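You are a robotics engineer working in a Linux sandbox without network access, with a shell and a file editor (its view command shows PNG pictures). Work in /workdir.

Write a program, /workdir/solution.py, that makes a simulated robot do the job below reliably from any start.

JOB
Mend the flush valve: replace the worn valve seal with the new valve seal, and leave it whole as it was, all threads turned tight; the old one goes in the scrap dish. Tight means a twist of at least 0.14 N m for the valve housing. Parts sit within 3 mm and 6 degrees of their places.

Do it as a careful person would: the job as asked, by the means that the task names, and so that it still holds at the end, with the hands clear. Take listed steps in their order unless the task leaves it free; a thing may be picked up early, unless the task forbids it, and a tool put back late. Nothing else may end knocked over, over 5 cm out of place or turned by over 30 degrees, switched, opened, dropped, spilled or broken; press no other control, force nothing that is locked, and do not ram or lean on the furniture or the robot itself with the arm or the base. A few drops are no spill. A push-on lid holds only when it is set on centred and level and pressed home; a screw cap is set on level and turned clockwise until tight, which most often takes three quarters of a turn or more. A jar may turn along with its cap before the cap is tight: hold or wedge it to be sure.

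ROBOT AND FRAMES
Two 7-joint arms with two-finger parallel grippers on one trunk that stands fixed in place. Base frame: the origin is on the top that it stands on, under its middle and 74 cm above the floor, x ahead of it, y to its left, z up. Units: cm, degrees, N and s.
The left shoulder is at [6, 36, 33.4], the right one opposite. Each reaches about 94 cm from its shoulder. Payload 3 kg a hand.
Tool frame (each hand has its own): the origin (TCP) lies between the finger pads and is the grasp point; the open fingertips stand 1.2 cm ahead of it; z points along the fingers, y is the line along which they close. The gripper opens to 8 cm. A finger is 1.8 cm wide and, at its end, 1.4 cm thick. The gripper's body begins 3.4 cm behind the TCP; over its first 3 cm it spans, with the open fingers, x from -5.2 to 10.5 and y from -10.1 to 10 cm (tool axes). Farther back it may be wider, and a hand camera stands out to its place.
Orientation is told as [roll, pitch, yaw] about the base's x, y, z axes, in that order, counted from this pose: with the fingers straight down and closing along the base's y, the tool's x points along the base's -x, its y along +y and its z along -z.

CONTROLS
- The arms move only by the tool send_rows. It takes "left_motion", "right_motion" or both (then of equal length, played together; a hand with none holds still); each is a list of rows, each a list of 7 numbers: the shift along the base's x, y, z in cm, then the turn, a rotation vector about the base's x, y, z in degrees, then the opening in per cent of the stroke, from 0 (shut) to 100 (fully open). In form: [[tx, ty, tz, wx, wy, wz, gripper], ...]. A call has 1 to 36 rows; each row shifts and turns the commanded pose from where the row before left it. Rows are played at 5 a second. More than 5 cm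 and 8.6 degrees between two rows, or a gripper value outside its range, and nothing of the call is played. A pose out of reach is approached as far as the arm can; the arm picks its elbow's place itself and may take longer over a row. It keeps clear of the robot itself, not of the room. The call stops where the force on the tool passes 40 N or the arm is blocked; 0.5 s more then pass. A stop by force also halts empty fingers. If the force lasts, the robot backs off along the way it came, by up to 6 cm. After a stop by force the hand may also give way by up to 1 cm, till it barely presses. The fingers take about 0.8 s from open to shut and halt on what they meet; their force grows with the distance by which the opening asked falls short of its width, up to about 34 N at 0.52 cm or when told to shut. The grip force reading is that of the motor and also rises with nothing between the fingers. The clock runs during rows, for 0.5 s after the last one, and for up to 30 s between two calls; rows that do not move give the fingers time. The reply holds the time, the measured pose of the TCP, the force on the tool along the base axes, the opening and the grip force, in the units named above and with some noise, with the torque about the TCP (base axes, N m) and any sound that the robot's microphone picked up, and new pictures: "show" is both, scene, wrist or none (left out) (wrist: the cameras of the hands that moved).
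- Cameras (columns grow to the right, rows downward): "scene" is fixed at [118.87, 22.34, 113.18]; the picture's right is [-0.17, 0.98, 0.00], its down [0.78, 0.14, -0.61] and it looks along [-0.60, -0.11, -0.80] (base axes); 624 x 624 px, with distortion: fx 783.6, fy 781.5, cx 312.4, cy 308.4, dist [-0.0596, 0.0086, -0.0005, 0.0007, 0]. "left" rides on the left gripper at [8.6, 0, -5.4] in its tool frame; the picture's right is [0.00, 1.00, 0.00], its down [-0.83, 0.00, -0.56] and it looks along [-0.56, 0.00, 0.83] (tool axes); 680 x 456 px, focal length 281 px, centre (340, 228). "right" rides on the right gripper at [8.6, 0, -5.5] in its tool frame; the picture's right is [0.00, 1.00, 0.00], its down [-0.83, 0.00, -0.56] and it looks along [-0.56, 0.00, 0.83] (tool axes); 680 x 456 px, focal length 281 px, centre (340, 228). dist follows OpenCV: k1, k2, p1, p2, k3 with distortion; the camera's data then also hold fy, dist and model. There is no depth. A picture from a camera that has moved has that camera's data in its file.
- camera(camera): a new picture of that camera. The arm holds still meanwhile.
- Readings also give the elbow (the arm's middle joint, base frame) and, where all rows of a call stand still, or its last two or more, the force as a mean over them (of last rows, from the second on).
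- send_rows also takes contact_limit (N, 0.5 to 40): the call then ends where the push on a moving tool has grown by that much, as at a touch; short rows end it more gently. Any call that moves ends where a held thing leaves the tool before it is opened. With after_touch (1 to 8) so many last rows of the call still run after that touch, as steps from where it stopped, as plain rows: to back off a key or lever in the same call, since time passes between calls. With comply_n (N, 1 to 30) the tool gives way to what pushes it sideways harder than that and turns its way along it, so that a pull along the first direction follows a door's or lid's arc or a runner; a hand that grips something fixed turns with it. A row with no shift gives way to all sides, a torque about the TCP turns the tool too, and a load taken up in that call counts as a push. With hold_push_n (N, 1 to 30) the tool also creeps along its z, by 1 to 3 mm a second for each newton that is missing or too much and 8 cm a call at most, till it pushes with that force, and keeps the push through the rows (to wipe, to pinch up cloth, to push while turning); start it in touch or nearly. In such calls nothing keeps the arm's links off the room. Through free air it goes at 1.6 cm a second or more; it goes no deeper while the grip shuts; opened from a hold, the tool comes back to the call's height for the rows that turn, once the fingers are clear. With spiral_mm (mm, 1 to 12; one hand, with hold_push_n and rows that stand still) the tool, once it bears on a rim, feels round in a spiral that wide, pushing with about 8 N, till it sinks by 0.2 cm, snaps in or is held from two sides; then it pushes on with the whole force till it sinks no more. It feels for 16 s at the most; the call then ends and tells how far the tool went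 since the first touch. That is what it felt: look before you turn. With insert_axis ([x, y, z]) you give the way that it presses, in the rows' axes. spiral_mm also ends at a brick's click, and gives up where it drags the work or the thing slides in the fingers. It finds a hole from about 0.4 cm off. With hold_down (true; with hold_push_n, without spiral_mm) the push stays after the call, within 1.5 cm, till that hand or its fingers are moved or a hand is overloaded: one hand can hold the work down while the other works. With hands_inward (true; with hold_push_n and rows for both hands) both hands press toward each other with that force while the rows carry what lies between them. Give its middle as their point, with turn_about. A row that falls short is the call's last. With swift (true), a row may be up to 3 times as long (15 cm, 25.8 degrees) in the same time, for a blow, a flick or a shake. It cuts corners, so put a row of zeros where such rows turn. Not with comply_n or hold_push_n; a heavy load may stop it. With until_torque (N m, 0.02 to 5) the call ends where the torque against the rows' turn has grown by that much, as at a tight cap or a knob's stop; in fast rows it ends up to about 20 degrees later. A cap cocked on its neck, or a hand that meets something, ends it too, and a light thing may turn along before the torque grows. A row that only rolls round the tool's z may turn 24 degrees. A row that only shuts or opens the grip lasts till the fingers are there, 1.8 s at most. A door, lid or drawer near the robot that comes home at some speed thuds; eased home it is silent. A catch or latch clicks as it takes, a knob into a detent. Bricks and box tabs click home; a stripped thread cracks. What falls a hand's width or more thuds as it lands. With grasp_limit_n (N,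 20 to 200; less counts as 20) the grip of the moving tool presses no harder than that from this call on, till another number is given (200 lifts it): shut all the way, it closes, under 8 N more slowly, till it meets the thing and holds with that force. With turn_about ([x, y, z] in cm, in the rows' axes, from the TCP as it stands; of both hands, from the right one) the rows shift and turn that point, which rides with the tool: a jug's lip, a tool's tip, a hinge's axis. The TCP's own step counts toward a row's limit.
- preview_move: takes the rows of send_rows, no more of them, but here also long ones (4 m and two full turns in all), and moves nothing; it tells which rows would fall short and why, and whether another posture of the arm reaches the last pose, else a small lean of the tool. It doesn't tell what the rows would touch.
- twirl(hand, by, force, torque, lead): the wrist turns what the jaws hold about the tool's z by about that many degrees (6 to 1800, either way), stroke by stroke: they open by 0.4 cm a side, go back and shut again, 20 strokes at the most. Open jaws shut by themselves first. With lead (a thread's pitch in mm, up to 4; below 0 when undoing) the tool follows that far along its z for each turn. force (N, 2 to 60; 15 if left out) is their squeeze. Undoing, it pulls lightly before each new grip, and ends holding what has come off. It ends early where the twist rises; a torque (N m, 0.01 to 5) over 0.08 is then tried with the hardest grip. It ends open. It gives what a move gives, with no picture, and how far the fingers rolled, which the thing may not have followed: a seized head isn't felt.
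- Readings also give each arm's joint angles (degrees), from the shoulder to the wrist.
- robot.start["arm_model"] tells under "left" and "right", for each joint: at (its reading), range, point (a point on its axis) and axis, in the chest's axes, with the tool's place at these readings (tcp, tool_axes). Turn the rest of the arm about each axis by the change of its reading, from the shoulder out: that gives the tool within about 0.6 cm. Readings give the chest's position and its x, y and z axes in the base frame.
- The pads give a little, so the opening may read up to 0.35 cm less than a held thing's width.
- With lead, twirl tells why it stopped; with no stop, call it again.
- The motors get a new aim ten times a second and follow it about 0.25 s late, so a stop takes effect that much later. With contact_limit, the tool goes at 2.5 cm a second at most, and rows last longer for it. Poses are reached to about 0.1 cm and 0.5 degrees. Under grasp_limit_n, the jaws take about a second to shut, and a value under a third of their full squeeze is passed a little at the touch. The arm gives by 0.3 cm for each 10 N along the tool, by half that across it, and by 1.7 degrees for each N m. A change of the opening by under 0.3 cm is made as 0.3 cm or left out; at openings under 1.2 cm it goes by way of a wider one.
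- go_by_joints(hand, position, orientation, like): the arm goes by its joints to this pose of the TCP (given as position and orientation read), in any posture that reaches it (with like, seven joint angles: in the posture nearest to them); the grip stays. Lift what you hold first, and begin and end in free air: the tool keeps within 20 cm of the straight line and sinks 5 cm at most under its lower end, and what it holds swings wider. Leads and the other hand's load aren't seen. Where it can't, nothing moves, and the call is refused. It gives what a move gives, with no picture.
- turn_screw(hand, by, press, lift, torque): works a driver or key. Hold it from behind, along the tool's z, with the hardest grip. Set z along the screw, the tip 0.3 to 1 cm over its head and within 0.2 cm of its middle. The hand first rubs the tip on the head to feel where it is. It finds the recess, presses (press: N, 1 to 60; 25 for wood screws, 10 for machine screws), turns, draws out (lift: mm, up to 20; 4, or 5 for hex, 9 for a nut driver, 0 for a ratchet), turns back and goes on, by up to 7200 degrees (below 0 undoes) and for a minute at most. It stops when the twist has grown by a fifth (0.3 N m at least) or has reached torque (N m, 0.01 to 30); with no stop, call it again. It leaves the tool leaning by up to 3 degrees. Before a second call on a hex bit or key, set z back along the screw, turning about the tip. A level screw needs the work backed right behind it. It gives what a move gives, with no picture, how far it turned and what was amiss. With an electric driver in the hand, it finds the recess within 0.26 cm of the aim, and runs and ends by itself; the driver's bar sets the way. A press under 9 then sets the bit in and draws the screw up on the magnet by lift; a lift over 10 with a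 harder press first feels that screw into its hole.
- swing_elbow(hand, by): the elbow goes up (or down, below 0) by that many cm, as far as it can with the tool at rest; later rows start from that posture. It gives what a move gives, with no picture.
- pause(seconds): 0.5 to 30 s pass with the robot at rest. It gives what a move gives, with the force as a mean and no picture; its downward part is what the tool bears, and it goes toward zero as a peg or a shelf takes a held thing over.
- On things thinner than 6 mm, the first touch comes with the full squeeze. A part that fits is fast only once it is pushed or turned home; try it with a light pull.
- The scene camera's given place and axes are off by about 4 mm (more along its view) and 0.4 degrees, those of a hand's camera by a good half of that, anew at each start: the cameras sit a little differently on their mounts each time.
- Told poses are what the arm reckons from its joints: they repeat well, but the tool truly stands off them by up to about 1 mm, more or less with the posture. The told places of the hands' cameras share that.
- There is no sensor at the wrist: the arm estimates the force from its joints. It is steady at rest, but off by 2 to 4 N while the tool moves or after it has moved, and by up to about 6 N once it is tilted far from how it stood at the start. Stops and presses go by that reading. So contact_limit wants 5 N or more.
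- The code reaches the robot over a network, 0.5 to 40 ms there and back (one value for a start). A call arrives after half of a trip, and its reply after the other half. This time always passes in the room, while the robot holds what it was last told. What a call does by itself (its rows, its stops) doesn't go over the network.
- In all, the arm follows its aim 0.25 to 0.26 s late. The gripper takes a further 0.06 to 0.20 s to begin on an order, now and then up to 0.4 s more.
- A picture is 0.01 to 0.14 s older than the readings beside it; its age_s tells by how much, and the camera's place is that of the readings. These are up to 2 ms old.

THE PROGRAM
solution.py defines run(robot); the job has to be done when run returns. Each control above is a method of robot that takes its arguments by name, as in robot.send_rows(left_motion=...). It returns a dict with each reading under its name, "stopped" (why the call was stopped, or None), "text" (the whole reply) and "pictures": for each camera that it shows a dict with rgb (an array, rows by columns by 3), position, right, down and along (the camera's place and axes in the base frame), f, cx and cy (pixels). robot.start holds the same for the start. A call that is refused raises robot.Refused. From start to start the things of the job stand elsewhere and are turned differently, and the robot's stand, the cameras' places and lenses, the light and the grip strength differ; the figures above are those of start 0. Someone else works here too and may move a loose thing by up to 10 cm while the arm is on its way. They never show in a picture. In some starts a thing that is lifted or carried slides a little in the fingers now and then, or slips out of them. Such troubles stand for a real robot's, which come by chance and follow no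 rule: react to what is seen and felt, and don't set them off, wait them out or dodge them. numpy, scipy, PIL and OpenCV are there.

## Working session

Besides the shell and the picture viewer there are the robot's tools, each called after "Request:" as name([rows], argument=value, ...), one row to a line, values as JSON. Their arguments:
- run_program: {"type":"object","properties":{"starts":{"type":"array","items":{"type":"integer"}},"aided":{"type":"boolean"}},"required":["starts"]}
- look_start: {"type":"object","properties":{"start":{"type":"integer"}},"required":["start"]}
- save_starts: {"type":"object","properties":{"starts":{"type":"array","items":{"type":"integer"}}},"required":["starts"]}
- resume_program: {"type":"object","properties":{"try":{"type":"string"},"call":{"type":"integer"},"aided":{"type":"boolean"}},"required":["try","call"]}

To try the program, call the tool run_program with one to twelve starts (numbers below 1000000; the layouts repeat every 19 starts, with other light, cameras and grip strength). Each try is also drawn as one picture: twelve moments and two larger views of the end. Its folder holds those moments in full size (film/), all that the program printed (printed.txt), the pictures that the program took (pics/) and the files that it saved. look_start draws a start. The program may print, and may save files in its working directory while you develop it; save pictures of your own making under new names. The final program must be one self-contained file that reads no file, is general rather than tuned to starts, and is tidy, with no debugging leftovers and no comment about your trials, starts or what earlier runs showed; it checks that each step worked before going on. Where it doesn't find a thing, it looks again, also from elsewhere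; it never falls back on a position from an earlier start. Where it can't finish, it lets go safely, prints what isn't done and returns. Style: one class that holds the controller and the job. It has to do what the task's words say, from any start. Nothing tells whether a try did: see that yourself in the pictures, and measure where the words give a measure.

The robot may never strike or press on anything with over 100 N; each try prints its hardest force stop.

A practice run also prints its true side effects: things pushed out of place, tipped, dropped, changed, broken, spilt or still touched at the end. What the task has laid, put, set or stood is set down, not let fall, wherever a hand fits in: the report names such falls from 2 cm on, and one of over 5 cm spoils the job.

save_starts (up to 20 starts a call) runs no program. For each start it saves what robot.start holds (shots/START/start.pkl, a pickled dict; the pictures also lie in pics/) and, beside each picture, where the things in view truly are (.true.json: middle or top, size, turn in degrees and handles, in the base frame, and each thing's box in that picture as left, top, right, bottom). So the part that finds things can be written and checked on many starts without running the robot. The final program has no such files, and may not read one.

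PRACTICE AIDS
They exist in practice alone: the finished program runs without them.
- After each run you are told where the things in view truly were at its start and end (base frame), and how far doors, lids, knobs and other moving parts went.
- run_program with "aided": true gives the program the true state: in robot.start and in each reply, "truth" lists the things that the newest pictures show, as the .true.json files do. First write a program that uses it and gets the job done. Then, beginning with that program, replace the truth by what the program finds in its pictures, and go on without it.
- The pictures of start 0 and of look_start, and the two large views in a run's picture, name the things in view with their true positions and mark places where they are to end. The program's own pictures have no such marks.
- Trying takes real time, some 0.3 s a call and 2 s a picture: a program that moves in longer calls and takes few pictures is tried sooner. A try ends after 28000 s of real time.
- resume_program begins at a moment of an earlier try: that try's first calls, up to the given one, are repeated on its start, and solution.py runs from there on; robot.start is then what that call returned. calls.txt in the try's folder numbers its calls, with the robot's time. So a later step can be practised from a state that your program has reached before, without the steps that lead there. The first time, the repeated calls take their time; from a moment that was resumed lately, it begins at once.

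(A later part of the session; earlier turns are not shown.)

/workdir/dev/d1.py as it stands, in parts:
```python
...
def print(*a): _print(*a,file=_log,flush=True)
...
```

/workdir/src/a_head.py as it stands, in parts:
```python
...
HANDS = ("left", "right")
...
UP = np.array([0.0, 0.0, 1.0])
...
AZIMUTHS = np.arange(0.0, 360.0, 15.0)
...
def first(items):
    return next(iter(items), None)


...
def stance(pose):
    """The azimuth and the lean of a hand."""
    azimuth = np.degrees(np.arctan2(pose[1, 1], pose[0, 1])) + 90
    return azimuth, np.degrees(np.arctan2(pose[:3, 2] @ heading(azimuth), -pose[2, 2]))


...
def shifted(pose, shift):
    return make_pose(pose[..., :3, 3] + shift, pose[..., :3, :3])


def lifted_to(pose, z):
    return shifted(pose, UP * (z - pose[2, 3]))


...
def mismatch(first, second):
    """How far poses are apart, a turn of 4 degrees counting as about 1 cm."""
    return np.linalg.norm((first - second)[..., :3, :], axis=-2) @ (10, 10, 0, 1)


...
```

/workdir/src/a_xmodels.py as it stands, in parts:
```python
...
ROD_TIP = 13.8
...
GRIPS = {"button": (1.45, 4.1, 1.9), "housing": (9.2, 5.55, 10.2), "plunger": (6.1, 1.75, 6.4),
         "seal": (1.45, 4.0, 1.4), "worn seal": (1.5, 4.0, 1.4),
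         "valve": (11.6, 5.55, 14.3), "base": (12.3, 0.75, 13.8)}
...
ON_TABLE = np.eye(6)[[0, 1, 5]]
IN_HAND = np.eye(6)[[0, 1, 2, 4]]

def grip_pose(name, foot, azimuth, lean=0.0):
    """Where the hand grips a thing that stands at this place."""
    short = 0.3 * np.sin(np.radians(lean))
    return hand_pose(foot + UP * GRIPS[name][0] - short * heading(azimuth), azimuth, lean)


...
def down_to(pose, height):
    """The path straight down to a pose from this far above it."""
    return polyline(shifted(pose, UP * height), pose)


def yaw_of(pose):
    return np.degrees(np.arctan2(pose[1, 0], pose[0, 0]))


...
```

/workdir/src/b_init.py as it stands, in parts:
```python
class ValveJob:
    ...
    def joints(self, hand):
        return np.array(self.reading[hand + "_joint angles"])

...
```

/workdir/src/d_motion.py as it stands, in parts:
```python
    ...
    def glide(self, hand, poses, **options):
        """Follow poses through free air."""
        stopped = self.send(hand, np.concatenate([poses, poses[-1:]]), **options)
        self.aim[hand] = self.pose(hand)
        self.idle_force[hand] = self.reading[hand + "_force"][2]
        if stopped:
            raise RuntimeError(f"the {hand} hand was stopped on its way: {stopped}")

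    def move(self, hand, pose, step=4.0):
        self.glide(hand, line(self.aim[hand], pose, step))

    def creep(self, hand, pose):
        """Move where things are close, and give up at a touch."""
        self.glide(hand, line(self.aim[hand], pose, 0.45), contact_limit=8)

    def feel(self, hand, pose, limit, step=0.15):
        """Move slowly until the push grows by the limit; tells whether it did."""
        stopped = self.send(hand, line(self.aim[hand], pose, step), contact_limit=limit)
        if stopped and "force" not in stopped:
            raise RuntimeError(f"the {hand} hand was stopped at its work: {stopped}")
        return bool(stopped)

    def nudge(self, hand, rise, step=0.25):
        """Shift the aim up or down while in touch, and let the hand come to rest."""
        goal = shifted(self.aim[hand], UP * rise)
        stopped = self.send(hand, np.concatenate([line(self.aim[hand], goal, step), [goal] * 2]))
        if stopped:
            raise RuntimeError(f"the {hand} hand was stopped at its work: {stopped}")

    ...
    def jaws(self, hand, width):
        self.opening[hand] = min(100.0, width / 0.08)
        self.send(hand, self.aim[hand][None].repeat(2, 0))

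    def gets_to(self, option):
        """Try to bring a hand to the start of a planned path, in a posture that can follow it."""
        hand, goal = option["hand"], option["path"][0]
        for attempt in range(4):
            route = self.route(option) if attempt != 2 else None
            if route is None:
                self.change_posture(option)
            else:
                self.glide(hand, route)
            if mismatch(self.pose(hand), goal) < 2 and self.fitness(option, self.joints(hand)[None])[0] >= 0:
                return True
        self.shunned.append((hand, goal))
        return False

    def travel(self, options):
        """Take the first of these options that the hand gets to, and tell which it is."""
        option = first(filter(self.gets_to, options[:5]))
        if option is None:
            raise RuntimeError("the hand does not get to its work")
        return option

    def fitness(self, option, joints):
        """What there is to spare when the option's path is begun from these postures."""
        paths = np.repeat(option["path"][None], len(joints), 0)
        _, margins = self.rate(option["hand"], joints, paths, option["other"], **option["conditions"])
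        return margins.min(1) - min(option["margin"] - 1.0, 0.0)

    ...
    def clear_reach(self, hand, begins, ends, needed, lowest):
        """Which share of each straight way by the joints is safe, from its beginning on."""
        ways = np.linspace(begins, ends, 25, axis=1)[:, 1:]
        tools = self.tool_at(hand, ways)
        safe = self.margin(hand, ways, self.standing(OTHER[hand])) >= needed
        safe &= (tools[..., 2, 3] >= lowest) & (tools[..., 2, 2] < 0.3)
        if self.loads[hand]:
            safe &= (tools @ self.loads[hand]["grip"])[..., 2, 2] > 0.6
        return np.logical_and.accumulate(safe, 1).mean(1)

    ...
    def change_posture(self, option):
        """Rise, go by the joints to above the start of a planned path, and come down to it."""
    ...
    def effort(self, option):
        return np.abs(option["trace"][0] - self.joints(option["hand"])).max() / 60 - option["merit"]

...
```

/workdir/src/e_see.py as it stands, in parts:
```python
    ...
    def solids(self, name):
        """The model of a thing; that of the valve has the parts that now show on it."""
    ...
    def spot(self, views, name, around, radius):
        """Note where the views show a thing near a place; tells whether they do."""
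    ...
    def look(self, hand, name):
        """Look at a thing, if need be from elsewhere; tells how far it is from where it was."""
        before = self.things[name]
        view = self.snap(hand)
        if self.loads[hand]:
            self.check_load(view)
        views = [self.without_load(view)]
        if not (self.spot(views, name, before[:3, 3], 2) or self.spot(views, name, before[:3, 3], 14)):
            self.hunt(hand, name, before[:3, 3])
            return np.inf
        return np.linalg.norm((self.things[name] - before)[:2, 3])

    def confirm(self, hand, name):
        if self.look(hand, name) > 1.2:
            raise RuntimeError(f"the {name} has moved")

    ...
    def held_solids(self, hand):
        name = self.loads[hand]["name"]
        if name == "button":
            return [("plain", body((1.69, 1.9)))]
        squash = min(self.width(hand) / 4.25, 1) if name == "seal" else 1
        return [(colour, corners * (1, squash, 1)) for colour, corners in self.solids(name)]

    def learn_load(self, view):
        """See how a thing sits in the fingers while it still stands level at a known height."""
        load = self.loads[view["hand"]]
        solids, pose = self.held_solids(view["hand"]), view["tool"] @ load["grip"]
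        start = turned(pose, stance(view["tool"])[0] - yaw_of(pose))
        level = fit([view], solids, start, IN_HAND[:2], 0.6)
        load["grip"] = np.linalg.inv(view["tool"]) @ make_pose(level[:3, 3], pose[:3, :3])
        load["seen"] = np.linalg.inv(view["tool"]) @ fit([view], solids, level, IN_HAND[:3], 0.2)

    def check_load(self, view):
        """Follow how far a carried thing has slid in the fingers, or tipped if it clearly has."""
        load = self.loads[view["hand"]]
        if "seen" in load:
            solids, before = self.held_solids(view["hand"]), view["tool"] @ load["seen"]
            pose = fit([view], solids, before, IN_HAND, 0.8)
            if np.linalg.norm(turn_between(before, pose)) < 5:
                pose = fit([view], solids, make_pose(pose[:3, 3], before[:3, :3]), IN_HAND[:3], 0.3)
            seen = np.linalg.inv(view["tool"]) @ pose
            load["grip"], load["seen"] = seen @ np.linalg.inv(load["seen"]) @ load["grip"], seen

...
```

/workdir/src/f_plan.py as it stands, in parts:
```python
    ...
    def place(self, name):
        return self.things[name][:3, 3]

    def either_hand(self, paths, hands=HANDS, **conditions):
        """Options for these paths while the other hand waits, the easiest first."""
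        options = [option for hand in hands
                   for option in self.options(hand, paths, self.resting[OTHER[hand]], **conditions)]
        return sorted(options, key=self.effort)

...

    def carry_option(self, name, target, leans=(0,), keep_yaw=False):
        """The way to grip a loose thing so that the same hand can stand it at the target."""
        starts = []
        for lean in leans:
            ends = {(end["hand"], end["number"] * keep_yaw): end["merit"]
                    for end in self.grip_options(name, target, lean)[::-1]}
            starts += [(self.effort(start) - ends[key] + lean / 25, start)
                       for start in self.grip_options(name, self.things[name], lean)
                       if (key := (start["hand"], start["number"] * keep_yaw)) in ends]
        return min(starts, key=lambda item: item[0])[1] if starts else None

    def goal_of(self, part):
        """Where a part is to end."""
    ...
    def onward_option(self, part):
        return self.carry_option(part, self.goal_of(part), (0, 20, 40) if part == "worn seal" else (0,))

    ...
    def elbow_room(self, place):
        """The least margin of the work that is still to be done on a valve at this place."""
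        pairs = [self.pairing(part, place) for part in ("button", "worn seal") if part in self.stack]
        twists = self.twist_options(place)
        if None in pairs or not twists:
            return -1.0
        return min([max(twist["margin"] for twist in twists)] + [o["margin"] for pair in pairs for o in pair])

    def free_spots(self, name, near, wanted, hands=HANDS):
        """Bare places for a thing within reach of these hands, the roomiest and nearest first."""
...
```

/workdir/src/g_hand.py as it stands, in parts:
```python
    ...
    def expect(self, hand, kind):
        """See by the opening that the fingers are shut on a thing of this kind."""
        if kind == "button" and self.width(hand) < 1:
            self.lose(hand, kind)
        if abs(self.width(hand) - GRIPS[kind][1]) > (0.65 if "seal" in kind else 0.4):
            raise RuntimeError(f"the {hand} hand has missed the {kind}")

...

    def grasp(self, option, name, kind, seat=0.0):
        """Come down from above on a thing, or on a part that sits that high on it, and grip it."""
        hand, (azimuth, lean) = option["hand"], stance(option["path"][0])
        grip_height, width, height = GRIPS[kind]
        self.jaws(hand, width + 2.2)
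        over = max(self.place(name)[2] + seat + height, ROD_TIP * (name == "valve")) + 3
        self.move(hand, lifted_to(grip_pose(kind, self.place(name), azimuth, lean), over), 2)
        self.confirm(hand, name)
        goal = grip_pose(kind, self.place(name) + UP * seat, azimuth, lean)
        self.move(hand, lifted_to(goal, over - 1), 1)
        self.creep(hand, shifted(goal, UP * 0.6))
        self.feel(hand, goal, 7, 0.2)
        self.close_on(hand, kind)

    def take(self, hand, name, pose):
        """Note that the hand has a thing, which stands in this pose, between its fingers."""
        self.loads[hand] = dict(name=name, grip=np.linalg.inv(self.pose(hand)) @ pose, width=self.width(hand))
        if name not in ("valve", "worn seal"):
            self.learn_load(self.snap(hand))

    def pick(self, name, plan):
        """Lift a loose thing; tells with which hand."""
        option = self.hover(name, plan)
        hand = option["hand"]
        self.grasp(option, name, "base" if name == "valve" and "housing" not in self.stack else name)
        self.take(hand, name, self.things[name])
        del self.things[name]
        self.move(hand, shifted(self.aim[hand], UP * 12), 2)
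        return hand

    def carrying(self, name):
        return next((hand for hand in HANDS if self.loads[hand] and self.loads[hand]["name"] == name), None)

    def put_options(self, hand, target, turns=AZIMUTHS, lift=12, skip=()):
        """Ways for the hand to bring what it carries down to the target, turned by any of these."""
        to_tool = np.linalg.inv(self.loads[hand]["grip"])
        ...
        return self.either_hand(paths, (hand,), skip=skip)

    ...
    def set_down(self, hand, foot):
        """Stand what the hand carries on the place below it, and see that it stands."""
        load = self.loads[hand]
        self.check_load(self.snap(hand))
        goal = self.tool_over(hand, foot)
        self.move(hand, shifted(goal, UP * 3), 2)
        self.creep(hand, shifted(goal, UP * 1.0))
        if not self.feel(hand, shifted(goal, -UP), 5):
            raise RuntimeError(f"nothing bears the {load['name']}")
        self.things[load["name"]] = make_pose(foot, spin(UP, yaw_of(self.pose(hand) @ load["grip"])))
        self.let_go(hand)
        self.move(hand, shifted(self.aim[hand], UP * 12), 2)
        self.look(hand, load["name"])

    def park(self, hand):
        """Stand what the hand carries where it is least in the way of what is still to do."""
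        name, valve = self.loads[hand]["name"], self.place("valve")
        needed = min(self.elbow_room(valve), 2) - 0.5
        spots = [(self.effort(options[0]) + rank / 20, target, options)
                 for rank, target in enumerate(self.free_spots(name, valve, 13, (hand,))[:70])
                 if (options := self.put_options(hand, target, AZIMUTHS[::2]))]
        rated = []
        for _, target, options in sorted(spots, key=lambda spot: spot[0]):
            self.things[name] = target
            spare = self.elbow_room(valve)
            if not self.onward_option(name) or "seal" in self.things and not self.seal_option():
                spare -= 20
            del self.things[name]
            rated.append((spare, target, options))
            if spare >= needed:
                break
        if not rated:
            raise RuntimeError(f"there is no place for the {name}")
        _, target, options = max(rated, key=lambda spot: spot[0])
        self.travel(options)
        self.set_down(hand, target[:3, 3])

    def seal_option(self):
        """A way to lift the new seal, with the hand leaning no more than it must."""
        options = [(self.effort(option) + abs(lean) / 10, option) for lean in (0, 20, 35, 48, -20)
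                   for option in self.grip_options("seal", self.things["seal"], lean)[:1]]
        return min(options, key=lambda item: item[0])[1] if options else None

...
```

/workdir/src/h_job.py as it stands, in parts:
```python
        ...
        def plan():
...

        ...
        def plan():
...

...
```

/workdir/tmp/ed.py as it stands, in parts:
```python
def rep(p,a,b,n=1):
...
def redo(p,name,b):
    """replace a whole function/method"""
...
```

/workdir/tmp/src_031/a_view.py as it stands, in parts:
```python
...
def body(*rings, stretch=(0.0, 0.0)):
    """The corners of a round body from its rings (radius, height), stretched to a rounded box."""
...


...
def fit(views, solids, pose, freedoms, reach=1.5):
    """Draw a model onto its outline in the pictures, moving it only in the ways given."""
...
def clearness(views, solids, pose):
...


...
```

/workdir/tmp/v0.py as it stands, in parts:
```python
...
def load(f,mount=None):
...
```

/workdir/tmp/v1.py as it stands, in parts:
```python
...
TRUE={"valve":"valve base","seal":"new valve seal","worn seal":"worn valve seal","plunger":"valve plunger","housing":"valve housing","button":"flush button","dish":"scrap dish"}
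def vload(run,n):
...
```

View /workdir/tmp/a.png

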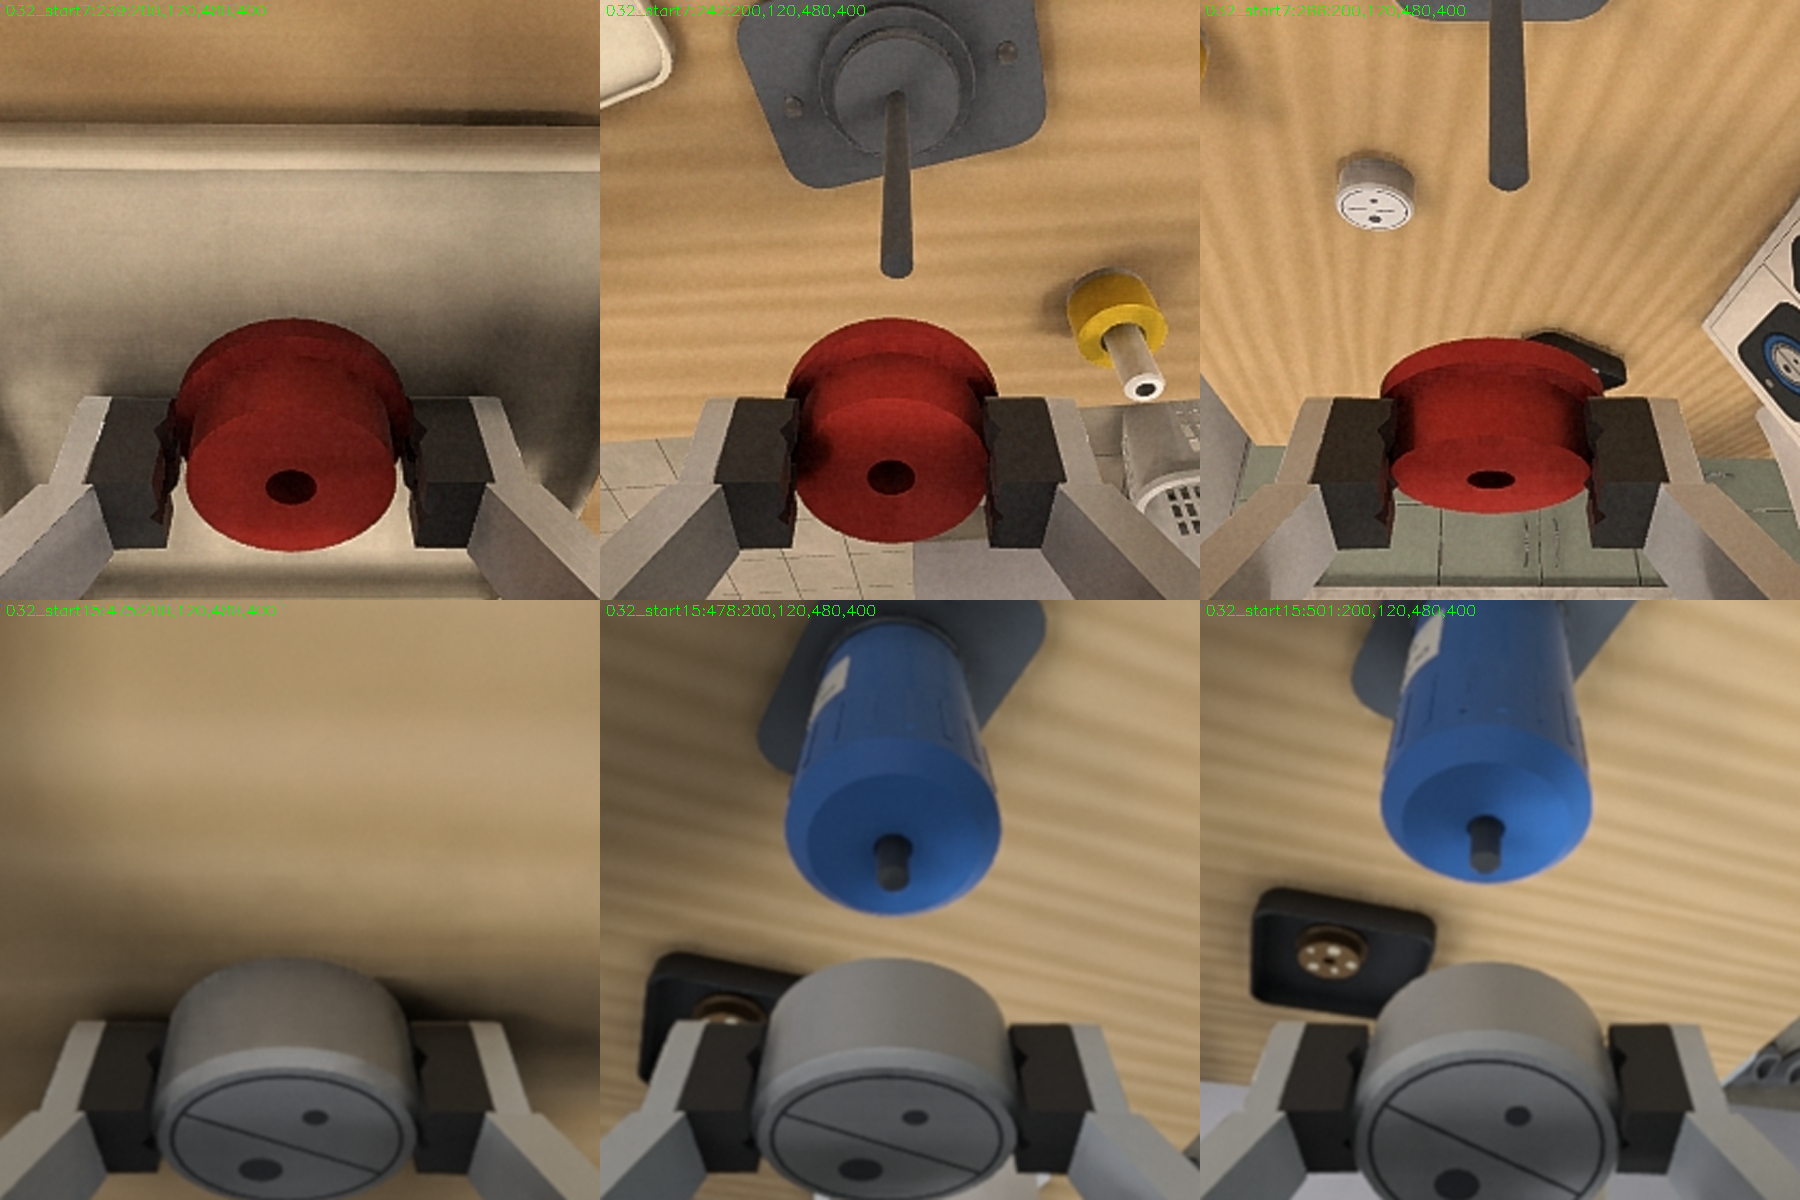

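```bash
cd /workdir && cat > tmp/t8.py <<'E'
exec(open('tmp/v1.py').read())
import os
for run in sorted(os.listdir('runs')):
    if not ('022'<=run[:3]): continue
    last={}
    for f in sorted(glob.glob(f'runs/{run}/v*.pkl')):
        v=pickle.load(open(f,'rb')); l=v['loads'][v['hand']]
        if not l: last.pop(v['hand'],None); continue
        t=v['truth'].get(TRUE[l['name']])
        if not t or 'foot_top_z' not in t: continue
        c=np.array([*t['centre'][:2],np.mean(t['foot_top_z'])]); p=(np.linalg.inv(v['tool'])@[*c,1])[:3]
        k=(l['name'])
        if v['hand'] in last and last[v['hand']][0]==k:
            d=p-last[v['hand']][1]
            flag='***' if np.abs(d).max()>0.2 or t['tilt']>3 else ''
            if flag or len(sys.argv)>1: print(run,f[-7:-4],k,'d',d.round(2),'tilt',t['tilt'],'w',last[v['hand']][2],v['width'],flag)
            else: print('.',end='')
        last[v['hand']]=(k,p,v['width'])
E
python3 tmp/t8.py
```

```text
..........................029_start16 269 plunger d [ 0.06 -0.01 -0.37] tilt 0 w 1.65 1.68 ***
..........031_start0 290 plunger d [ 0.14  0.   -0.52] tilt 0 w 1.68 1.68 ***
.................031_start4 262 plunger d [ 0.02 -0.01 -0.48] tilt 0 w 1.73 1.74 ***
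........................032_start14 281 plunger d [ 0.04  0.08 -0.36] tilt 0 w 1.69 1.68 ***
.............032_start15 489 button d [-0.04 -0.   -0.11] tilt 6 w 4.05 4.05 ***
032_start15 498 button d [-0.11  0.03 -0.08] tilt 22 w 4.05 4.03 ***
032_start15 501 button d [ 0.03 -0.01  0.03] tilt 22 w 4.03 4.03 ***
032_start15 512 button d [ 0.04 -0.01 -0.09] tilt 4 w 4.03 4.03 ***
.........032_start2 404 seal d [ 0.25 -0.1  -0.05] tilt 0 w 3.69 3.69 ***
032_start5 050 valve d [-0.07  0.04  0.01] tilt 14 w 5.49 5.49 ***
032_start5 055 valve d [ 0.03  0.01 -0.05] tilt 14 w 5.49 5.49 ***
032_start5 060 valve d [-0.01  0.02  0.04] tilt 14 w 5.49 5.49 ***
032_start5 065 valve d [-0.01 -0.06 -0.01] tilt 14 w 5.49 5.49 ***
...........032_start7 242 seal d [-0.49 -0.02  0.46] tilt 3 w 3.89 3.1 ***
032_start7 257 seal d [ 0.06 -0.02  0.01] tilt 5 w 3.1 3.1 ***
032_start7 266 seal d [-0.01  0.02  0.02] tilt 7 w 3.1 3.17 ***
032_start7 280 seal d [-0.08 -0.03  0.03] tilt 7 w 3.17 3.13 ***
032_start7 293 seal d [ 0.04 -0.01 -0.05] tilt 7 w 3.13 3.13 ***
```

```bash
cd /workdir && cat > tmp/t9.py <<'E'
exec(open('tmp/v1.py').read())
import os
for run in sorted(os.listdir('runs')):
    if not ('029'<=run[:3]): continue
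    ref={}
    for f in sorted(glob.glob(f'runs/{run}/v*.pkl')):
        v=pickle.load(open(f,'rb')); h=v['hand']; l=v['loads'][h]
        if not l or 'seen' not in l: ref.pop(h,None); continue
        j,v=vload(run,int(f[-7:-4]))
        if h not in ref: ref[h]=l['seen']
        j.reading[h+'_gripper_width']=l['width']; so=j.held_solids(h); b=v['tool']@ref[h]
        out=[]
        for reach in (0.8,0.4):
            p=fit([v],so,b,IN_HAND[:3],reach); out.append((v['tool'][:3,:3].T@(p-b)[:3,3]).round(2)); out.append(round(clearness([v],so,p),2))
        print(run,f[-7:-4],l['name'].ljust(8),*out,round(clearness([v],so,b),2),'dw',round(v['width']-l['width'],2),'***'*(np.linalg.norm(out[0])>.2))
E
python3 tmp/t9.py
```

```text
Traceback (most recent call last):
  File "/workdir/tmp/t9.py", line 11, in <module>
    j.reading[h+'_gripper_width']=l['width']; so=j.held_solids(h); b=v['tool']@ref[h]
                                  ~^^^^^^^^^
KeyError: 'width'
```

```bash
cd /workdir && sed -i "s/j.reading\[h+'_gripper_width'\]=l\['width'\]/l.setdefault('width',v['width']); j.reading[h+'_gripper_width']=l['width']/" tmp/t9.py && python3 tmp/t9.py
```

```text
Traceback (most recent call last):
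  File "/workdir/tmp/t9.py", line 15, in <module>
    print(run,f[-7:-4],l['name'].ljust(8),*out,round(clearness([v],so,b),2),'dw',round(v['width']-l['width'],2),'***'*(np.linalg.norm(out[0])>.2))
                                                                                                                ~~~~~^^~~~~~~~~~~~~~~~~~~~~~~~~~~
TypeError: can't multiply sequence by non-int of type 'numpy.bool'
```

```bash
cd /workdir && sed -i "s/'\*\*\*'\*(np.linalg.norm(out\[0\])>.2)/'***'*int(np.linalg.norm(out[0])>.2)/" tmp/t9.py && python3 tmp/t9.py | sed 's/  */ /g'
```

```text
029_start16 228 seal [ 0.02 0.05 -0.05] 0.91 [ 0.02 0.05 -0.05] 0.91 0.88 dw 0.0 
029_start16 260 plunger [-0.11 -0. -0. ] 0.88 [-0.11 -0. -0. ] 0.88 0.84 dw 0.0 
029_start16 269 plunger [ 0.04 0.02 -0.33] 0.92 [ 0.04 0.02 -0.33] 0.92 0.68 dw 0.0 ***
030_start16 294 housing [-0.02 -0.02 0.02] 0.47 [-0.02 -0.02 0.02] 0.47 0.47 dw 0.0 
030_start16 423 button [-0. -0.02 -0.02] 0.3 [-0. -0.02 -0.02] 0.3 0.32 dw 0.0 
031_start0 042 button [-0.05 0.04 -0.01] 0.34 [-0.05 0.04 -0.01] 0.34 0.34 dw 0.0 
031_start0 138 housing [-0.12 -0.01 0.06] 0.51 [-0.11 -0. 0.05] 0.51 0.48 dw 0.0 
031_start0 141 housing [-0.37 -0.01 0.11] 0.77 [-0.37 -0.01 0.11] 0.77 0.5 dw 0.0 ***
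031_start0 160 plunger [-0.12 -0.04 0.04] 0.9 [-0.12 -0.04 0.04] 0.9 0.86 dw 0.0 
031_start0 229 seal [-0.01 0.01 0.02] 0.92 [-0.01 0.01 0.02] 0.92 0.92 dw 0.0 
031_start0 249 seal [ 0.01 -0.06 -0.01] 0.89 [ 0.01 -0.06 -0.01] 0.89 0.87 dw 0.0 
031_start0 280 plunger [-0. 0.03 0.1 ] 0.89 [-0. 0.03 0.1 ] 0.89 0.88 dw 0.0 
031_start0 290 plunger [ 0.14 0.03 -0.46] 0.89 [ 0.14 0.03 -0.46] 0.89 0.63 dw 0.0 ***
031_start0 307 housing [-0.04 0.03 0.04] 0.56 [-0.04 0.03 0.03] 0.56 0.55 dw 0.0 
031_start0 317 housing [ 0.12 0.02 -0. ] 0.64 [ 0.12 0.01 -0. ] 0.64 0.62 dw 0.0 
031_start0 427 button [ 0.1 0.01 -0.04] 0.37 [ 0.1 0.01 -0.04] 0.37 0.54 dw 0.0 
031_start1 043 button [ 0.02 0.04 -0.02] 0.33 [ 0.02 0.04 -0.02] 0.33 0.34 dw 0.0 
031_start1 151 housing [-0.04 0.02 0.01] 0.5 [-0.04 0.02 0.01] 0.5 0.49 dw 0.0 
031_start1 154 housing [-0.15 -0.04 0.02] 0.63 [-0.15 -0.03 0.02] 0.63 0.55 dw 0.0 
031_start14 042 button [-0.08 0.05 0.02] 0.42 [-0.08 0.05 0.02] 0.42 0.36 dw 0.0 
031_start14 134 housing [-0.04 0.02 -0.01] 0.58 [-0.04 0.02 -0.01] 0.58 0.58 dw 0.0 
031_start14 137 housing [-0.18 -0.04 0.05] 0.66 [-0.18 -0.04 0.04] 0.66 0.57 dw 0.0 
031_start14 156 plunger [ 0.03 -0.01 0.02] 0.9 [ 0.03 -0.01 0.02] 0.9 0.9 dw 0.0 
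031_start4 042 button [ 0.01 -0.03 -0. ] 0.33 [ 0.01 -0.03 -0. ] 0.33 0.35 dw 0.0 
031_start4 138 housing [-0.07 -0.02 0.02] 0.58 [-0.07 -0.02 0.02] 0.58 0.57 dw 0.0 
031_start4 141 housing [-0.19 0.01 0.07] 0.63 [-0.19 0.01 0.07] 0.63 0.57 dw 0.0 ***
031_start4 160 plunger [-0.08 -0.02 0.09] 0.9 [-0.08 -0.02 0.09] 0.9 0.89 dw 0.0 
031_start4 224 seal [ 0.08 0.03 -0.08] 0.91 [ 0.08 0.03 -0.08] 0.91 0.89 dw 0.0 
031_start4 253 plunger [-0.02 0.02 0.03] 0.88 [-0.02 0.02 0.03] 0.88 0.87 dw 0.0 
031_start4 262 plunger [ 0.03 0.05 -0.48] 0.91 [ 0.03 0.05 -0.48] 0.91 0.46 dw 0.01 ***
031_start4 278 housing [ 0.04 -0.01 -0.01] 0.63 [ 0.04 -0.01 -0.01] 0.63 0.61 dw 0.0 
031_start4 386 button [-0.02 0.02 0.05] 0.43 [-0.02 0.02 0.05] 0.43 0.48 dw 0.0 
031_start7 042 button [-0.03 0.01 0.01] 0.42 [-0.03 0.01 0.01] 0.42 0.36 dw 0.0 
031_start7 134 housing [-0.05 -0.02 0.03] 0.54 [-0.05 -0.02 0.03] 0.53 0.52 dw 0.0 
031_start7 137 housing [-0.17 0.01 0.08] 0.68 [-0.17 0.01 0.08] 0.68 0.63 dw -0.03 
031_start7 156 plunger [-0.06 0.08 0.01] 0.89 [-0.06 0.08 0.01] 0.89 0.81 dw 0.0 
032_start1 042 button [-0.02 -0.02 0.03] 0.35 [-0.02 -0.02 0.03] 0.35 0.39 dw 0.0 
032_start1 151 housing [-0.04 -0. 0.03] 0.49 [-0.04 -0.01 0.02] 0.49 0.48 dw 0.0 
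032_start1 154 housing [-0.27 -0.08 0.09] 0.65 [-0.27 -0.08 0.09] 0.65 0.48 dw 0.0 ***
032_start1 173 plunger [-0.05 0.13 0.06] 0.9 [-0.05 0.13 0.06] 0.9 0.65 dw 0.0 
032_start1 270 seal [-0.03 0.01 0.03] 0.93 [-0.03 0.01 0.03] 0.93 0.93 dw 0.0 
032_start1 301 plunger [ 0.01 -0.1 0.13] 0.91 [ 0.01 -0.1 0.13] 0.91 0.7 dw 0.0 
032_start1 312 plunger [ 0.06 -0.04 -0. ] 0.9 [ 0.06 -0.04 -0. ] 0.9 0.88 dw 0.0 
032_start1 328 housing [ 0.02 0.03 -0.03] 0.63 [ 0.02 0.03 -0.04] 0.63 0.62 dw 0.0 
032_start1 441 button [ 0.01 -0.01 0.04] 0.35 [ 0.01 -0.01 0.04] 0.35 0.51 dw 0.0 
032_start14 041 button [-0.01 -0.02 0.01] 0.32 [-0.01 -0.02 0.01] 0.32 0.3 dw 0.0 
032_start14 135 housing [-0.06 0.01 0.05] 0.59 [-0.05 0.01 0.05] 0.59 0.58 dw 0.0 
032_start14 138 housing [-0.19 -0.03 0.09] 0.77 [-0.19 -0.03 0.09] 0.77 0.7 dw 0.0 ***
032_start14 157 plunger [-0.06 0.02 -0.01] 0.86 [-0.06 0.02 -0.01] 0.86 0.84 dw 0.0 
032_start14 225 seal [ 0.06 0.05 -0.02] 0.91 [ 0.06 0.05 -0.02] 0.91 0.89 dw 0.0 
032_start14 239 seal [ 0.04 0.06 -0.03] 0.91 [ 0.04 0.06 -0.03] 0.91 0.9 dw 0.0 
032_start14 268 plunger [ 0.01 -0.02 0.08] 0.93 [ 0.01 -0.02 0.08] 0.93 0.93 dw 0.0 
032_start14 281 plunger [ 0.15 -0.06 -0.32] 0.91 [ 0.15 -0.06 -0.32] 0.91 0.76 dw -0.01 ***
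032_start14 303 housing [0.05 0.02 0. ] 0.5 [ 0.06 0.02 -0. ] 0.5 0.49 dw 0.0 
032_start14 410 button [-0.01 -0.01 0.02] 0.32 [-0.01 -0.01 0.02] 0.32 0.34 dw 0.0 
032_start15 064 button [-0.01 0.01 -0.01] 0.39 [-0.01 0.01 -0.01] 0.39 0.38 dw 0.0 
032_start15 159 housing [-0.04 0.05 -0. ] 0.57 [-0.04 0.05 -0.01] 0.57 0.55 dw 0.0 
032_start15 165 housing [-0.19 0.06 0.07] 0.66 [-0.19 0.06 0.07] 0.66 0.55 dw 0.0 ***
032_start15 186 plunger [ 0.07 0.02 -0.03] 0.91 [ 0.07 0.02 -0.03] 0.91 0.89 dw 0.0 
032_start15 276 seal [-0.13 -0.02 0.05] 0.86 [-0.13 -0.02 0.05] 0.86 0.86 dw 0.0 
032_start15 297 seal [-0.04 0. 0.02] 0.89 [-0.04 0. 0.02] 0.89 0.89 dw 0.0 
032_start15 329 plunger [-0.04 -0.06 0.03] 0.87 [-0.04 -0.06 0.03] 0.87 0.85 dw 0.0 
032_start15 340 plunger [-0. -0.09 0.01] 0.9 [-0. -0.09 0.01] 0.9 0.83 dw 0.0 
032_start15 359 housing [ 0.03 -0.02 -0.02] 0.63 [ 0.03 -0.02 -0.02] 0.63 0.63 dw 0.0 
032_start15 478 button [-0. 0.03 -0.01] 0.31 [-0. 0.03 -0.01] 0.31 0.29 dw 0.0 
032_start15 489 button [-0.49 -0.02 0.13] 0.09 [-0.3 -0.04 0.01] 0.1 -0.04 dw 0.0 ***
032_start15 498 button [ 1.34 0. -0.76] 0.16 [ 1.48 -0.05 -0.86] 0.17 0.17 dw -0.02 ***
032_start15 501 button [ 1.54 0.01 -0.83] 0.17 [ 1.64 -0.01 -0.9 ] 0.16 0.15 dw -0.02 ***
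032_start15 512 button [ 0.5 0.01 -0.42] 0.47 [ 0.51 0.01 -0.43] 0.47 -0.05 dw -0.02 ***
032_start2 068 button [ 0.02 -0.01 0.06] 0.34 [ 0.02 -0.01 0.06] 0.34 0.42 dw 0.0 
032_start2 163 housing [-0.07 -0. 0.05] 0.58 [-0.07 -0. 0.05] 0.57 0.55 dw 0.0 
032_start2 166 housing [-0.2 -0.08 0.07] 0.75 [-0.2 -0.08 0.07] 0.75 0.6 dw 0.0 ***
032_start2 186 plunger [ 0.07 -0.08 0.03] 0.91 [ 0.07 -0.08 0.03] 0.91 0.82 dw 0.0 
032_start2 312 seal [ 0.12 -0.02 -0.11] 0.93 [ 0.12 -0.02 -0.11] 0.93 0.91 dw 0.0 
032_start2 332 seal [ 0. -0.04 0.02] 0.87 [ 0. -0.04 0.02] 0.87 0.88 dw 0.0 
032_start2 352 seal [-0.02 -0.05 0.05] 0.89 [-0.02 -0.05 0.05] 0.89 0.87 dw 0.0 
032_start2 372 seal [-0.01 0.01 0.03] 0.89 [-0.01 0.01 0.03] 0.89 0.89 dw 0.0 
032_start2 404 seal [-0.07 0.09 0.01] 0.87 [-0.07 0.09 0.01] 0.87 0.78 dw 0.0 
032_start7 041 button [-0.04 0.01 0.03] 0.44 [-0.04 0.01 0.03] 0.44 0.36 dw 0.0 
032_start7 134 housing [-0.05 -0.01 0.02] 0.54 [-0.05 -0.01 0.02] 0.54 0.52 dw 0.0 
032_start7 137 housing [-0.23 0.03 0.04] 0.64 [-0.23 0.03 0.03] 0.64 0.48 dw 0.0 ***
032_start7 156 plunger [-0.01 -0.02 -0.01] 0.89 [-0.01 -0.02 -0.01] 0.89 0.89 dw 0.0 
032_start7 242 seal [-0.3 0.02 0.3 ] 0.89 [-0.3 0.02 0.3 ] 0.88 0.59 dw -0.79 ***
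032_start7 257 seal [-2.01 -0.15 1.79] 0.61 [-2.02 -0.14 1.79] 0.6 0.15 dw -0.79 ***
032_start7 266 seal [-1.96 -0.02 1.78] 0.54 [-1.94 -0.02 1.77] 0.55 0.16 dw -0.72 ***
032_start7 280 seal [-1.99 -0.22 1.84] 0.54 [-1.98 -0.23 1.83] 0.54 0.19 dw -0.76 ***
032_start7 293 seal [-2.08 -0.18 1.88] 0.55 [-2.06 -0.19 1.87] 0.55 0.15 dw -0.76 ***
```

```bash
cd /workdir && cp -r src tmp/src_032 && cat tmp/ed.py tmp/p5.py && python3 - <<'E'
import sys; sys.path.insert(0,'tmp'); from ed import *
# in-hand tracking
redo('src/e_see.py','held_solids','''    def held_solids(self, load):
        if load["name"] == "button":
            return [("plain", body((1.69, 1.9)))]
        squash = min(load["width"] / 4.25, 1) if load["name"] == "seal" else 1
        return [(colour, corners * (1, squash, 1)) for colour, corners in self.solids(load["name"])]
''')
rep('src/e_see.py','solids, pose = self.held_solids(view["hand"]), view["tool"] @ load["grip"]','solids, pose = self.held_solids(load), view["tool"] @ load["grip"]')
rep('src/e_see.py','IN_HAND[:2], 0.6)','ON_TABLE[:2], 0.6)')
rep('src/e_see.py','fit([view], solids, level, IN_HAND[:3], 0.2)','fit([view], solids, level, IN_HAND, 0.2)\n        load["slide"] = np.zeros(3)')
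redo('src/e_see.py','check_load','''    def check_load(self, view):
        """Follow how far a carried thing has slid in the fingers."""
        load = self.loads[view["hand"]]
        if "seen" in load:
            pose = fit([view], self.held_solids(load), view["tool"] @ load["seen"], IN_HAND, 0.8)
            slide = np.clip((np.linalg.inv(view["tool"]) @ pose - load["seen"])[:3, 3], -0.8, 0.8)
            load["grip"], load["slide"] = shifted(load["grip"], slide - load["slide"]), slide
''')
rep('src/a_xmodels.py','IN_HAND = np.eye(6)[[0, 1, 2, 4]]','IN_HAND = np.eye(6)[:3]')
rep('src/a_xmodels.py','"seal": (1.45, 4.0, 1.4)','"seal": (1.38, 4.0, 1.4)')
# travel
redo('src/d_motion.py','gets_to','''    def gets_to(self, option):
        """Try to bring a hand to the start of a planned path, in a posture that can follow it."""
        hand, goal = option["hand"], option["path"][0]
        for attempt in range(3):
            route = self.route(option) if attempt != 1 else None
            if route is None:
                self.change_posture(option)
            else:
                self.glide(hand, route)
            if mismatch(self.pose(hand), goal) < 2 and self.fitness(option, self.joints(hand)[None])[0] > -1:
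                return True
        self.shunned.append((hand, goal))
        return False

    def handiest(self, options):
        """The first option that needs no change of posture, or else the first of all."""
        return first([*itertools.islice((o for o in options[:16] if self.route(o) is not None), 1), *options])
''')
redo('src/d_motion.py','travel','''    def travel(self, options):
        """Take the handiest of these options that the hand gets to, and tell which it is."""
        for _ in range(min(len(options), 5)):
            option = self.handiest(options)
            if self.gets_to(option):
                return option
            options = [other for other in options if other is not option]
        raise RuntimeError("the hand does not get to its work")
''')
E
```

```text
def rep(p,a,b,n=1):
    p='/workdir/'+(p if '/' in p else 'src/'+p+'.py'); s=open(p).read()
    assert s.count(a)>=1,('missing',p,a[:60])
    assert n!=1 or s.count(a)==1,('twice',p,a[:60])
    open(p,'w').write(s.replace(a,b))
def redo(p,name,b):
    """replace a whole function/method"""
    import re
    p='/workdir/src/'+p+'.py'; s=open(p).read()
    m=re.search(r'^( *)def '+name+r'\(.*?(?=^\1?(?:def |class |# -----)|^[A-Z_]+ = |\Z)',s,re.S|re.M); assert m,name
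    ind=m.group(1); start=m.start()
    lines=s[start:].split('\n'); k=1
    while k<len(lines) and (not lines[k].strip() or lines[k].startswith(ind+' ')): k+=1
    while not lines[k-1].strip(): k-=1
    new=s[:start]+(b.strip('\n')+'\n' if b.strip() else '')+'\n'.join(lines[k+(0 if b.strip() else 1):])
    open(p,'w').write(new)
import types
exec(open('tmp/v0.py').read())
exec(''.join(open(f).read() for f in sorted(glob.glob('src/[b-y]_*.py'))))
def make(i):
    s=pickle.load(open(f'shots/{i}/start.pkl','rb'))
    j=ValveJob(types.SimpleNamespace(start=s))
    M={h:calib(i,h) for h in HANDS}
    V=[load(f'surv/{i}/{h}{k}.pkl',M) for h in HANDS for k in range(3)]
    for n in("valve","seal","dish"): assert j.spot(V,n,(35,0),55)
    j.things['tray']=j.home=j.things['seal']; j.chart(V)
    j.reading.update(pickle.load(open(f'surv/{i}/scene.pkl','rb'))['state'])
    j.resting={h:j.standing(h) for h in HANDS}
    return j
if __name__=='__main__':
  for i in map(int,sys.argv[1:] or range(19)):
    j=make(i); t=time.time(); V=j.place('valve')
    o=f'{i} V {V[:2]} room {j.elbow_room(V):.1f}'
    for p in('button','worn seal'):
        r=j.pairing(p,V); o+=f' | {p[:4]} '+(f"H {r[0]['hand']} {AZIMUTHS[r[0]['number']]:.0f} {r[0]['margin']:.1f} {r[1]['margin']:.1f}" if r else '-')
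    s=j.seal_option(); o+=' | seal '+(f"{s['hand']} lean {stance(s['path'][0])[1]:.0f} m {s['margin']:.1f}" if s else 'NONE')
    c=j.carry_option('seal',shifted(j.things['valve'],UP*3.4)); o+=' direct '+str(c and c['hand'])
    print(o,'t',round(time.time()-t,1))Traceback (most recent call last):
  File "<stdin>", line 3, in <module>
  File "/workdir/tmp/ed.py", line 9, in redo
    p='/workdir/src/'+p+'.py'; s=open(p).read()
                                 ~~~~^^^
FileNotFoundError: [Errno 2] No such file or directory: '/workdir/src/src/e_see.py.py'
```

```bash
cd /workdir && sed -i "s|p='/workdir/src/'+p+'.py'; s=open(p).read()|p='/workdir/'+(p if '/' in p else 'src/'+p+'.py'); s=open(p).read()|" tmp/ed.py && python3 - <<'E'
import sys; sys.path.insert(0,'tmp'); from ed import *
# in-hand tracking
redo('e_see','held_solids','''    def held_solids(self, load):
        if load["name"] == "button":
            return [("plain", body((1.69, 1.9)))]
        squash = min(load["width"] / 4.25, 1) if load["name"] == "seal" else 1
        return [(colour, corners * (1, squash, 1)) for colour, corners in self.solids(load["name"])]
''')
rep('e_see','solids, pose = self.held_solids(view["hand"]), view["tool"] @ load["grip"]','solids, pose = self.held_solids(load), view["tool"] @ load["grip"]')
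rep('e_see','IN_HAND[:2], 0.6)','ON_TABLE[:2], 0.6)')
rep('e_see','fit([view], solids, level, IN_HAND[:3], 0.2)','fit([view], solids, level, IN_HAND, 0.2)')
redo('e_see','check_load','''    def check_load(self, view):
        """Follow how far a carried thing has slid in the fingers."""
        load = self.loads[view["hand"]]
        if "seen" in load:
            pose = fit([view], self.held_solids(load), view["tool"] @ load["seen"], IN_HAND, 0.8)
            slide = np.clip((np.linalg.inv(view["tool"]) @ pose - load["seen"])[:3, 3], -0.8, 0.8)
            load["grip"], load["slide"] = shifted(load["grip"], slide - load["slide"]), slide
''')
rep('a_xmodels','IN_HAND = np.eye(6)[[0, 1, 2, 4]]','IN_HAND = np.eye(6)[:3]')
rep('a_xmodels','"seal": (1.45, 4.0, 1.4)','"seal": (1.38, 4.0, 1.4)')
# travel
redo('d_motion','gets_to','''    def gets_to(self, option):
        """Try to bring a hand to the start of a planned path, in a posture that can follow it."""
        hand, goal = option["hand"], option["path"][0]
        for attempt in range(3):
            route = self.route(option) if attempt != 1 else None
            if route is None:
                self.change_posture(option)
            else:
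                self.glide(hand, route)
            if mismatch(self.pose(hand), goal) < 2 and self.fitness(option, self.joints(hand)[None])[0] > -1:
                return True
        self.shunned.append((hand, goal))
        return False

    def handiest(self, options):
        """The first option that needs no change of posture, or else the first of all."""
        return first(option for option in options[:16] if self.route(option) is not None) or first(options)
''')
redo('d_motion','travel','''    def travel(self, options):
        """Take the handiest of these options that the hand gets to, and tell which it is."""
        for _ in range(min(len(options), 5)):
            option = self.handiest(options)
            if self.gets_to(option):
                return option
            options = [other for other in options if other is not option]
        raise RuntimeError("the hand does not get to its work")
''')
rep('d_motion','''            safe &= (tools @ self.loads[hand]["grip"])[..., 2, 2] > 0.6''','''            upright = 0.93 if self.loads[hand]["name"] == "valve" else 0.7
            safe &= (tools @ self.loads[hand]["grip"])[..., 2, 2] > upright''')
# planning
redo('f_plan','grip_options','''    def grip_kind(self, name):
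        return "base" if name == "valve" and "housing" not in self.stack else name

    def grip_options(self, name, pose, lean=0.0, hands=HANDS):
        """Ways to grip a thing that stands in this pose, numbered by their turn about it."""
        on_rod = pose[2, 3] > 2
        grips = grip_pose(self.grip_kind(name), pose[:3, 3], yaw_of(pose) + AZIMUTHS, lean)
        paths = [down_to(grip, 18 - pose[2, 3] if on_rod else 12) for grip in grips]
        under = "valve" if on_rod else "dish" if name == "worn seal" else "tray"
        return self.either_hand(paths, hands, skip=(name, under))

    def lift_option(self, name):
        """A way to lift a loose part, with the hand leaning no more than it must."""
        options = [(self.effort(option) + abs(lean) / 10, option) for lean in (0, 20, 35, 48, -20)
                   for option in self.grip_options(name, self.things[name], lean)[:1]]
        return min(options, key=lambda item: item[0])[1] if options else None
''')
redo('f_plan','carry_option','''    def carry_option(self, name, target, leans=(0,), keep_yaw=False):
        """The way to grip a loose thing so that the same hand can stand it at the target."""
        starts = []
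        for lean in leans:
            ends = {(end["hand"], end["number"] * keep_yaw): end
                    for end in self.grip_options(name, target, lean)[::-1]}
            for start in self.grip_options(name, self.things[name], lean):
                if end := ends.get((start["hand"], start["number"] * keep_yaw)):
                    cost = self.effort(start) - end["merit"] + lean / 25
                    starts.append((cost, dict(start, margin=min(start["margin"], end["margin"]))))
        return min(starts, key=lambda item: item[0])[1] if starts else None
''')
redo('g_hand','seal_option','')
redo('g_hand','grasp','''    def grasp(self, option, name, kind, seat=0.0):
        """Come down from above on a thing, or on a part that sits that high on it, and grip it."""
        hand, (azimuth, lean) = option["hand"], stance(option["path"][0])
        grip_height, width, height = GRIPS[kind]
        self.jaws(hand, width + 2.2)
        over = max(self.place(name)[2] + seat + height, ROD_TIP * (name == "valve")) + 3
        self.move(hand, lifted_to(grip_pose(kind, self.place(name), azimuth, lean), over), 2)
        self.confirm(hand, name)
        goal = grip_pose(kind, self.place(name) + UP * seat, azimuth, lean)
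        self.move(hand, lifted_to(goal, over - 1), 1)
        self.creep(hand, shifted(goal, UP * 0.6))
        self.feel(hand, goal, 7, 0.2)
        self.jaws(hand, 0)
        for _ in range(3):
            if self.width(hand) > width + 0.55:  # the fingertips have caught what it sits on
                self.jaws(hand, width + 2.2)
                self.nudge(hand, 0.15)
                self.jaws(hand, 0)
        self.expect(hand, kind)
''')
rep('g_hand','''        self.loads[hand] = dict(name=name, grip=np.linalg.inv(self.pose(hand)) @ pose, width=self.width(hand))''','''        self.loads[hand] = dict(name=name, grip=np.linalg.inv(self.pose(hand)) @ pose,
                                width=self.width(hand), slide=np.zeros(3))''')
rep('g_hand','''"base" if name == "valve" and "housing" not in self.stack else name)''','''self.grip_kind(name))''')
rep('g_hand','''    def carrying(self, name):''','''    def fetch(self, part, plan):
        """Have a part in a hand; one that lies where the plan finds no way is first moved."""
        if not self.carrying(part) and plan() is None:
            self.park(self.pick(part, lambda: self.lift_option(part)))
        return self.carrying(part) or self.pick(part, plan)

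    def carrying(self, name):''')
rep('g_hand','''        self.creep(hand, shifted(goal, UP * 1.0))
        if not self.feel(hand, shifted(goal, -UP), 5):''','''        if not (self.feel(hand, shifted(goal, UP), 8, 0.45) or self.feel(hand, shifted(goal, -2 * UP), 5)):''')
redo('g_hand','park','''    def park(self, hand):
        """Stand what the hand carries where it is least in the way of what is still to do."""
        name, valve = self.loads[hand]["name"], self.place("valve")
        needed = min(self.elbow_room(valve), 2) - 0.5
        spots = [(self.effort(options[0]) + rank / 20, target, options)
                 for rank, target in enumerate(self.free_spots(name, valve, 13, (hand,))[:70])
                 if (options := self.put_options(hand, target, AZIMUTHS[::2]))]
        rated = []
        for _, target, options in sorted(spots, key=lambda spot: spot[0]):
            self.things[name] = target
            onward = [self.onward_option(name)] + [self.lift_option("seal")] * ("seal" in self.things)
            spare = min(self.elbow_room(valve), needed)
            spare -= sum(20 if way is None else 3 * max(0.6 - way["margin"], 0) for way in onward[:1])
            spare -= 20 * (None in onward[1:])
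            del self.things[name]
            rated.append((spare, target, options))
            if spare >= needed:
                break
        if not rated:
            raise RuntimeError(f"there is no place for the {name}")
        _, target, options = max(rated, key=lambda spot: spot[0])
        self.travel(options)
        self.set_down(hand, target[:3, 3])
''')
E
sed -n '/def park/,/def withdraw/p' src/g_hand.py
```

```text
    def park(self, hand):
        """Stand what the hand carries where it is least in the way of what is still to do."""
        name, valve = self.loads[hand]["name"], self.place("valve")
        needed = min(self.elbow_room(valve), 2) - 0.5
        spots = [(self.effort(options[0]) + rank / 20, target, options)
                 for rank, target in enumerate(self.free_spots(name, valve, 13, (hand,))[:70])
                 if (options := self.put_options(hand, target, AZIMUTHS[::2]))]
        rated = []
        for _, target, options in sorted(spots, key=lambda spot: spot[0]):
            self.things[name] = target
            onward = [self.onward_option(name)] + [self.lift_option("seal")] * ("seal" in self.things)
            spare = min(self.elbow_room(valve), needed)
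            spare -= sum(20 if way is None else 3 * max(0.6 - way["margin"], 0) for way in onward[:1])
            spare -= 20 * (None in onward[1:])
            del self.things[name]
            rated.append((spare, target, options))
            if spare >= needed:
                break
        if not rated:
            raise RuntimeError(f"there is no place for the {name}")
        _, target, options = max(rated, key=lambda spot: spot[0])
        self.travel(options)
        self.set_down(hand, target[:3, 3])

    def withdraw(self, hand):
```

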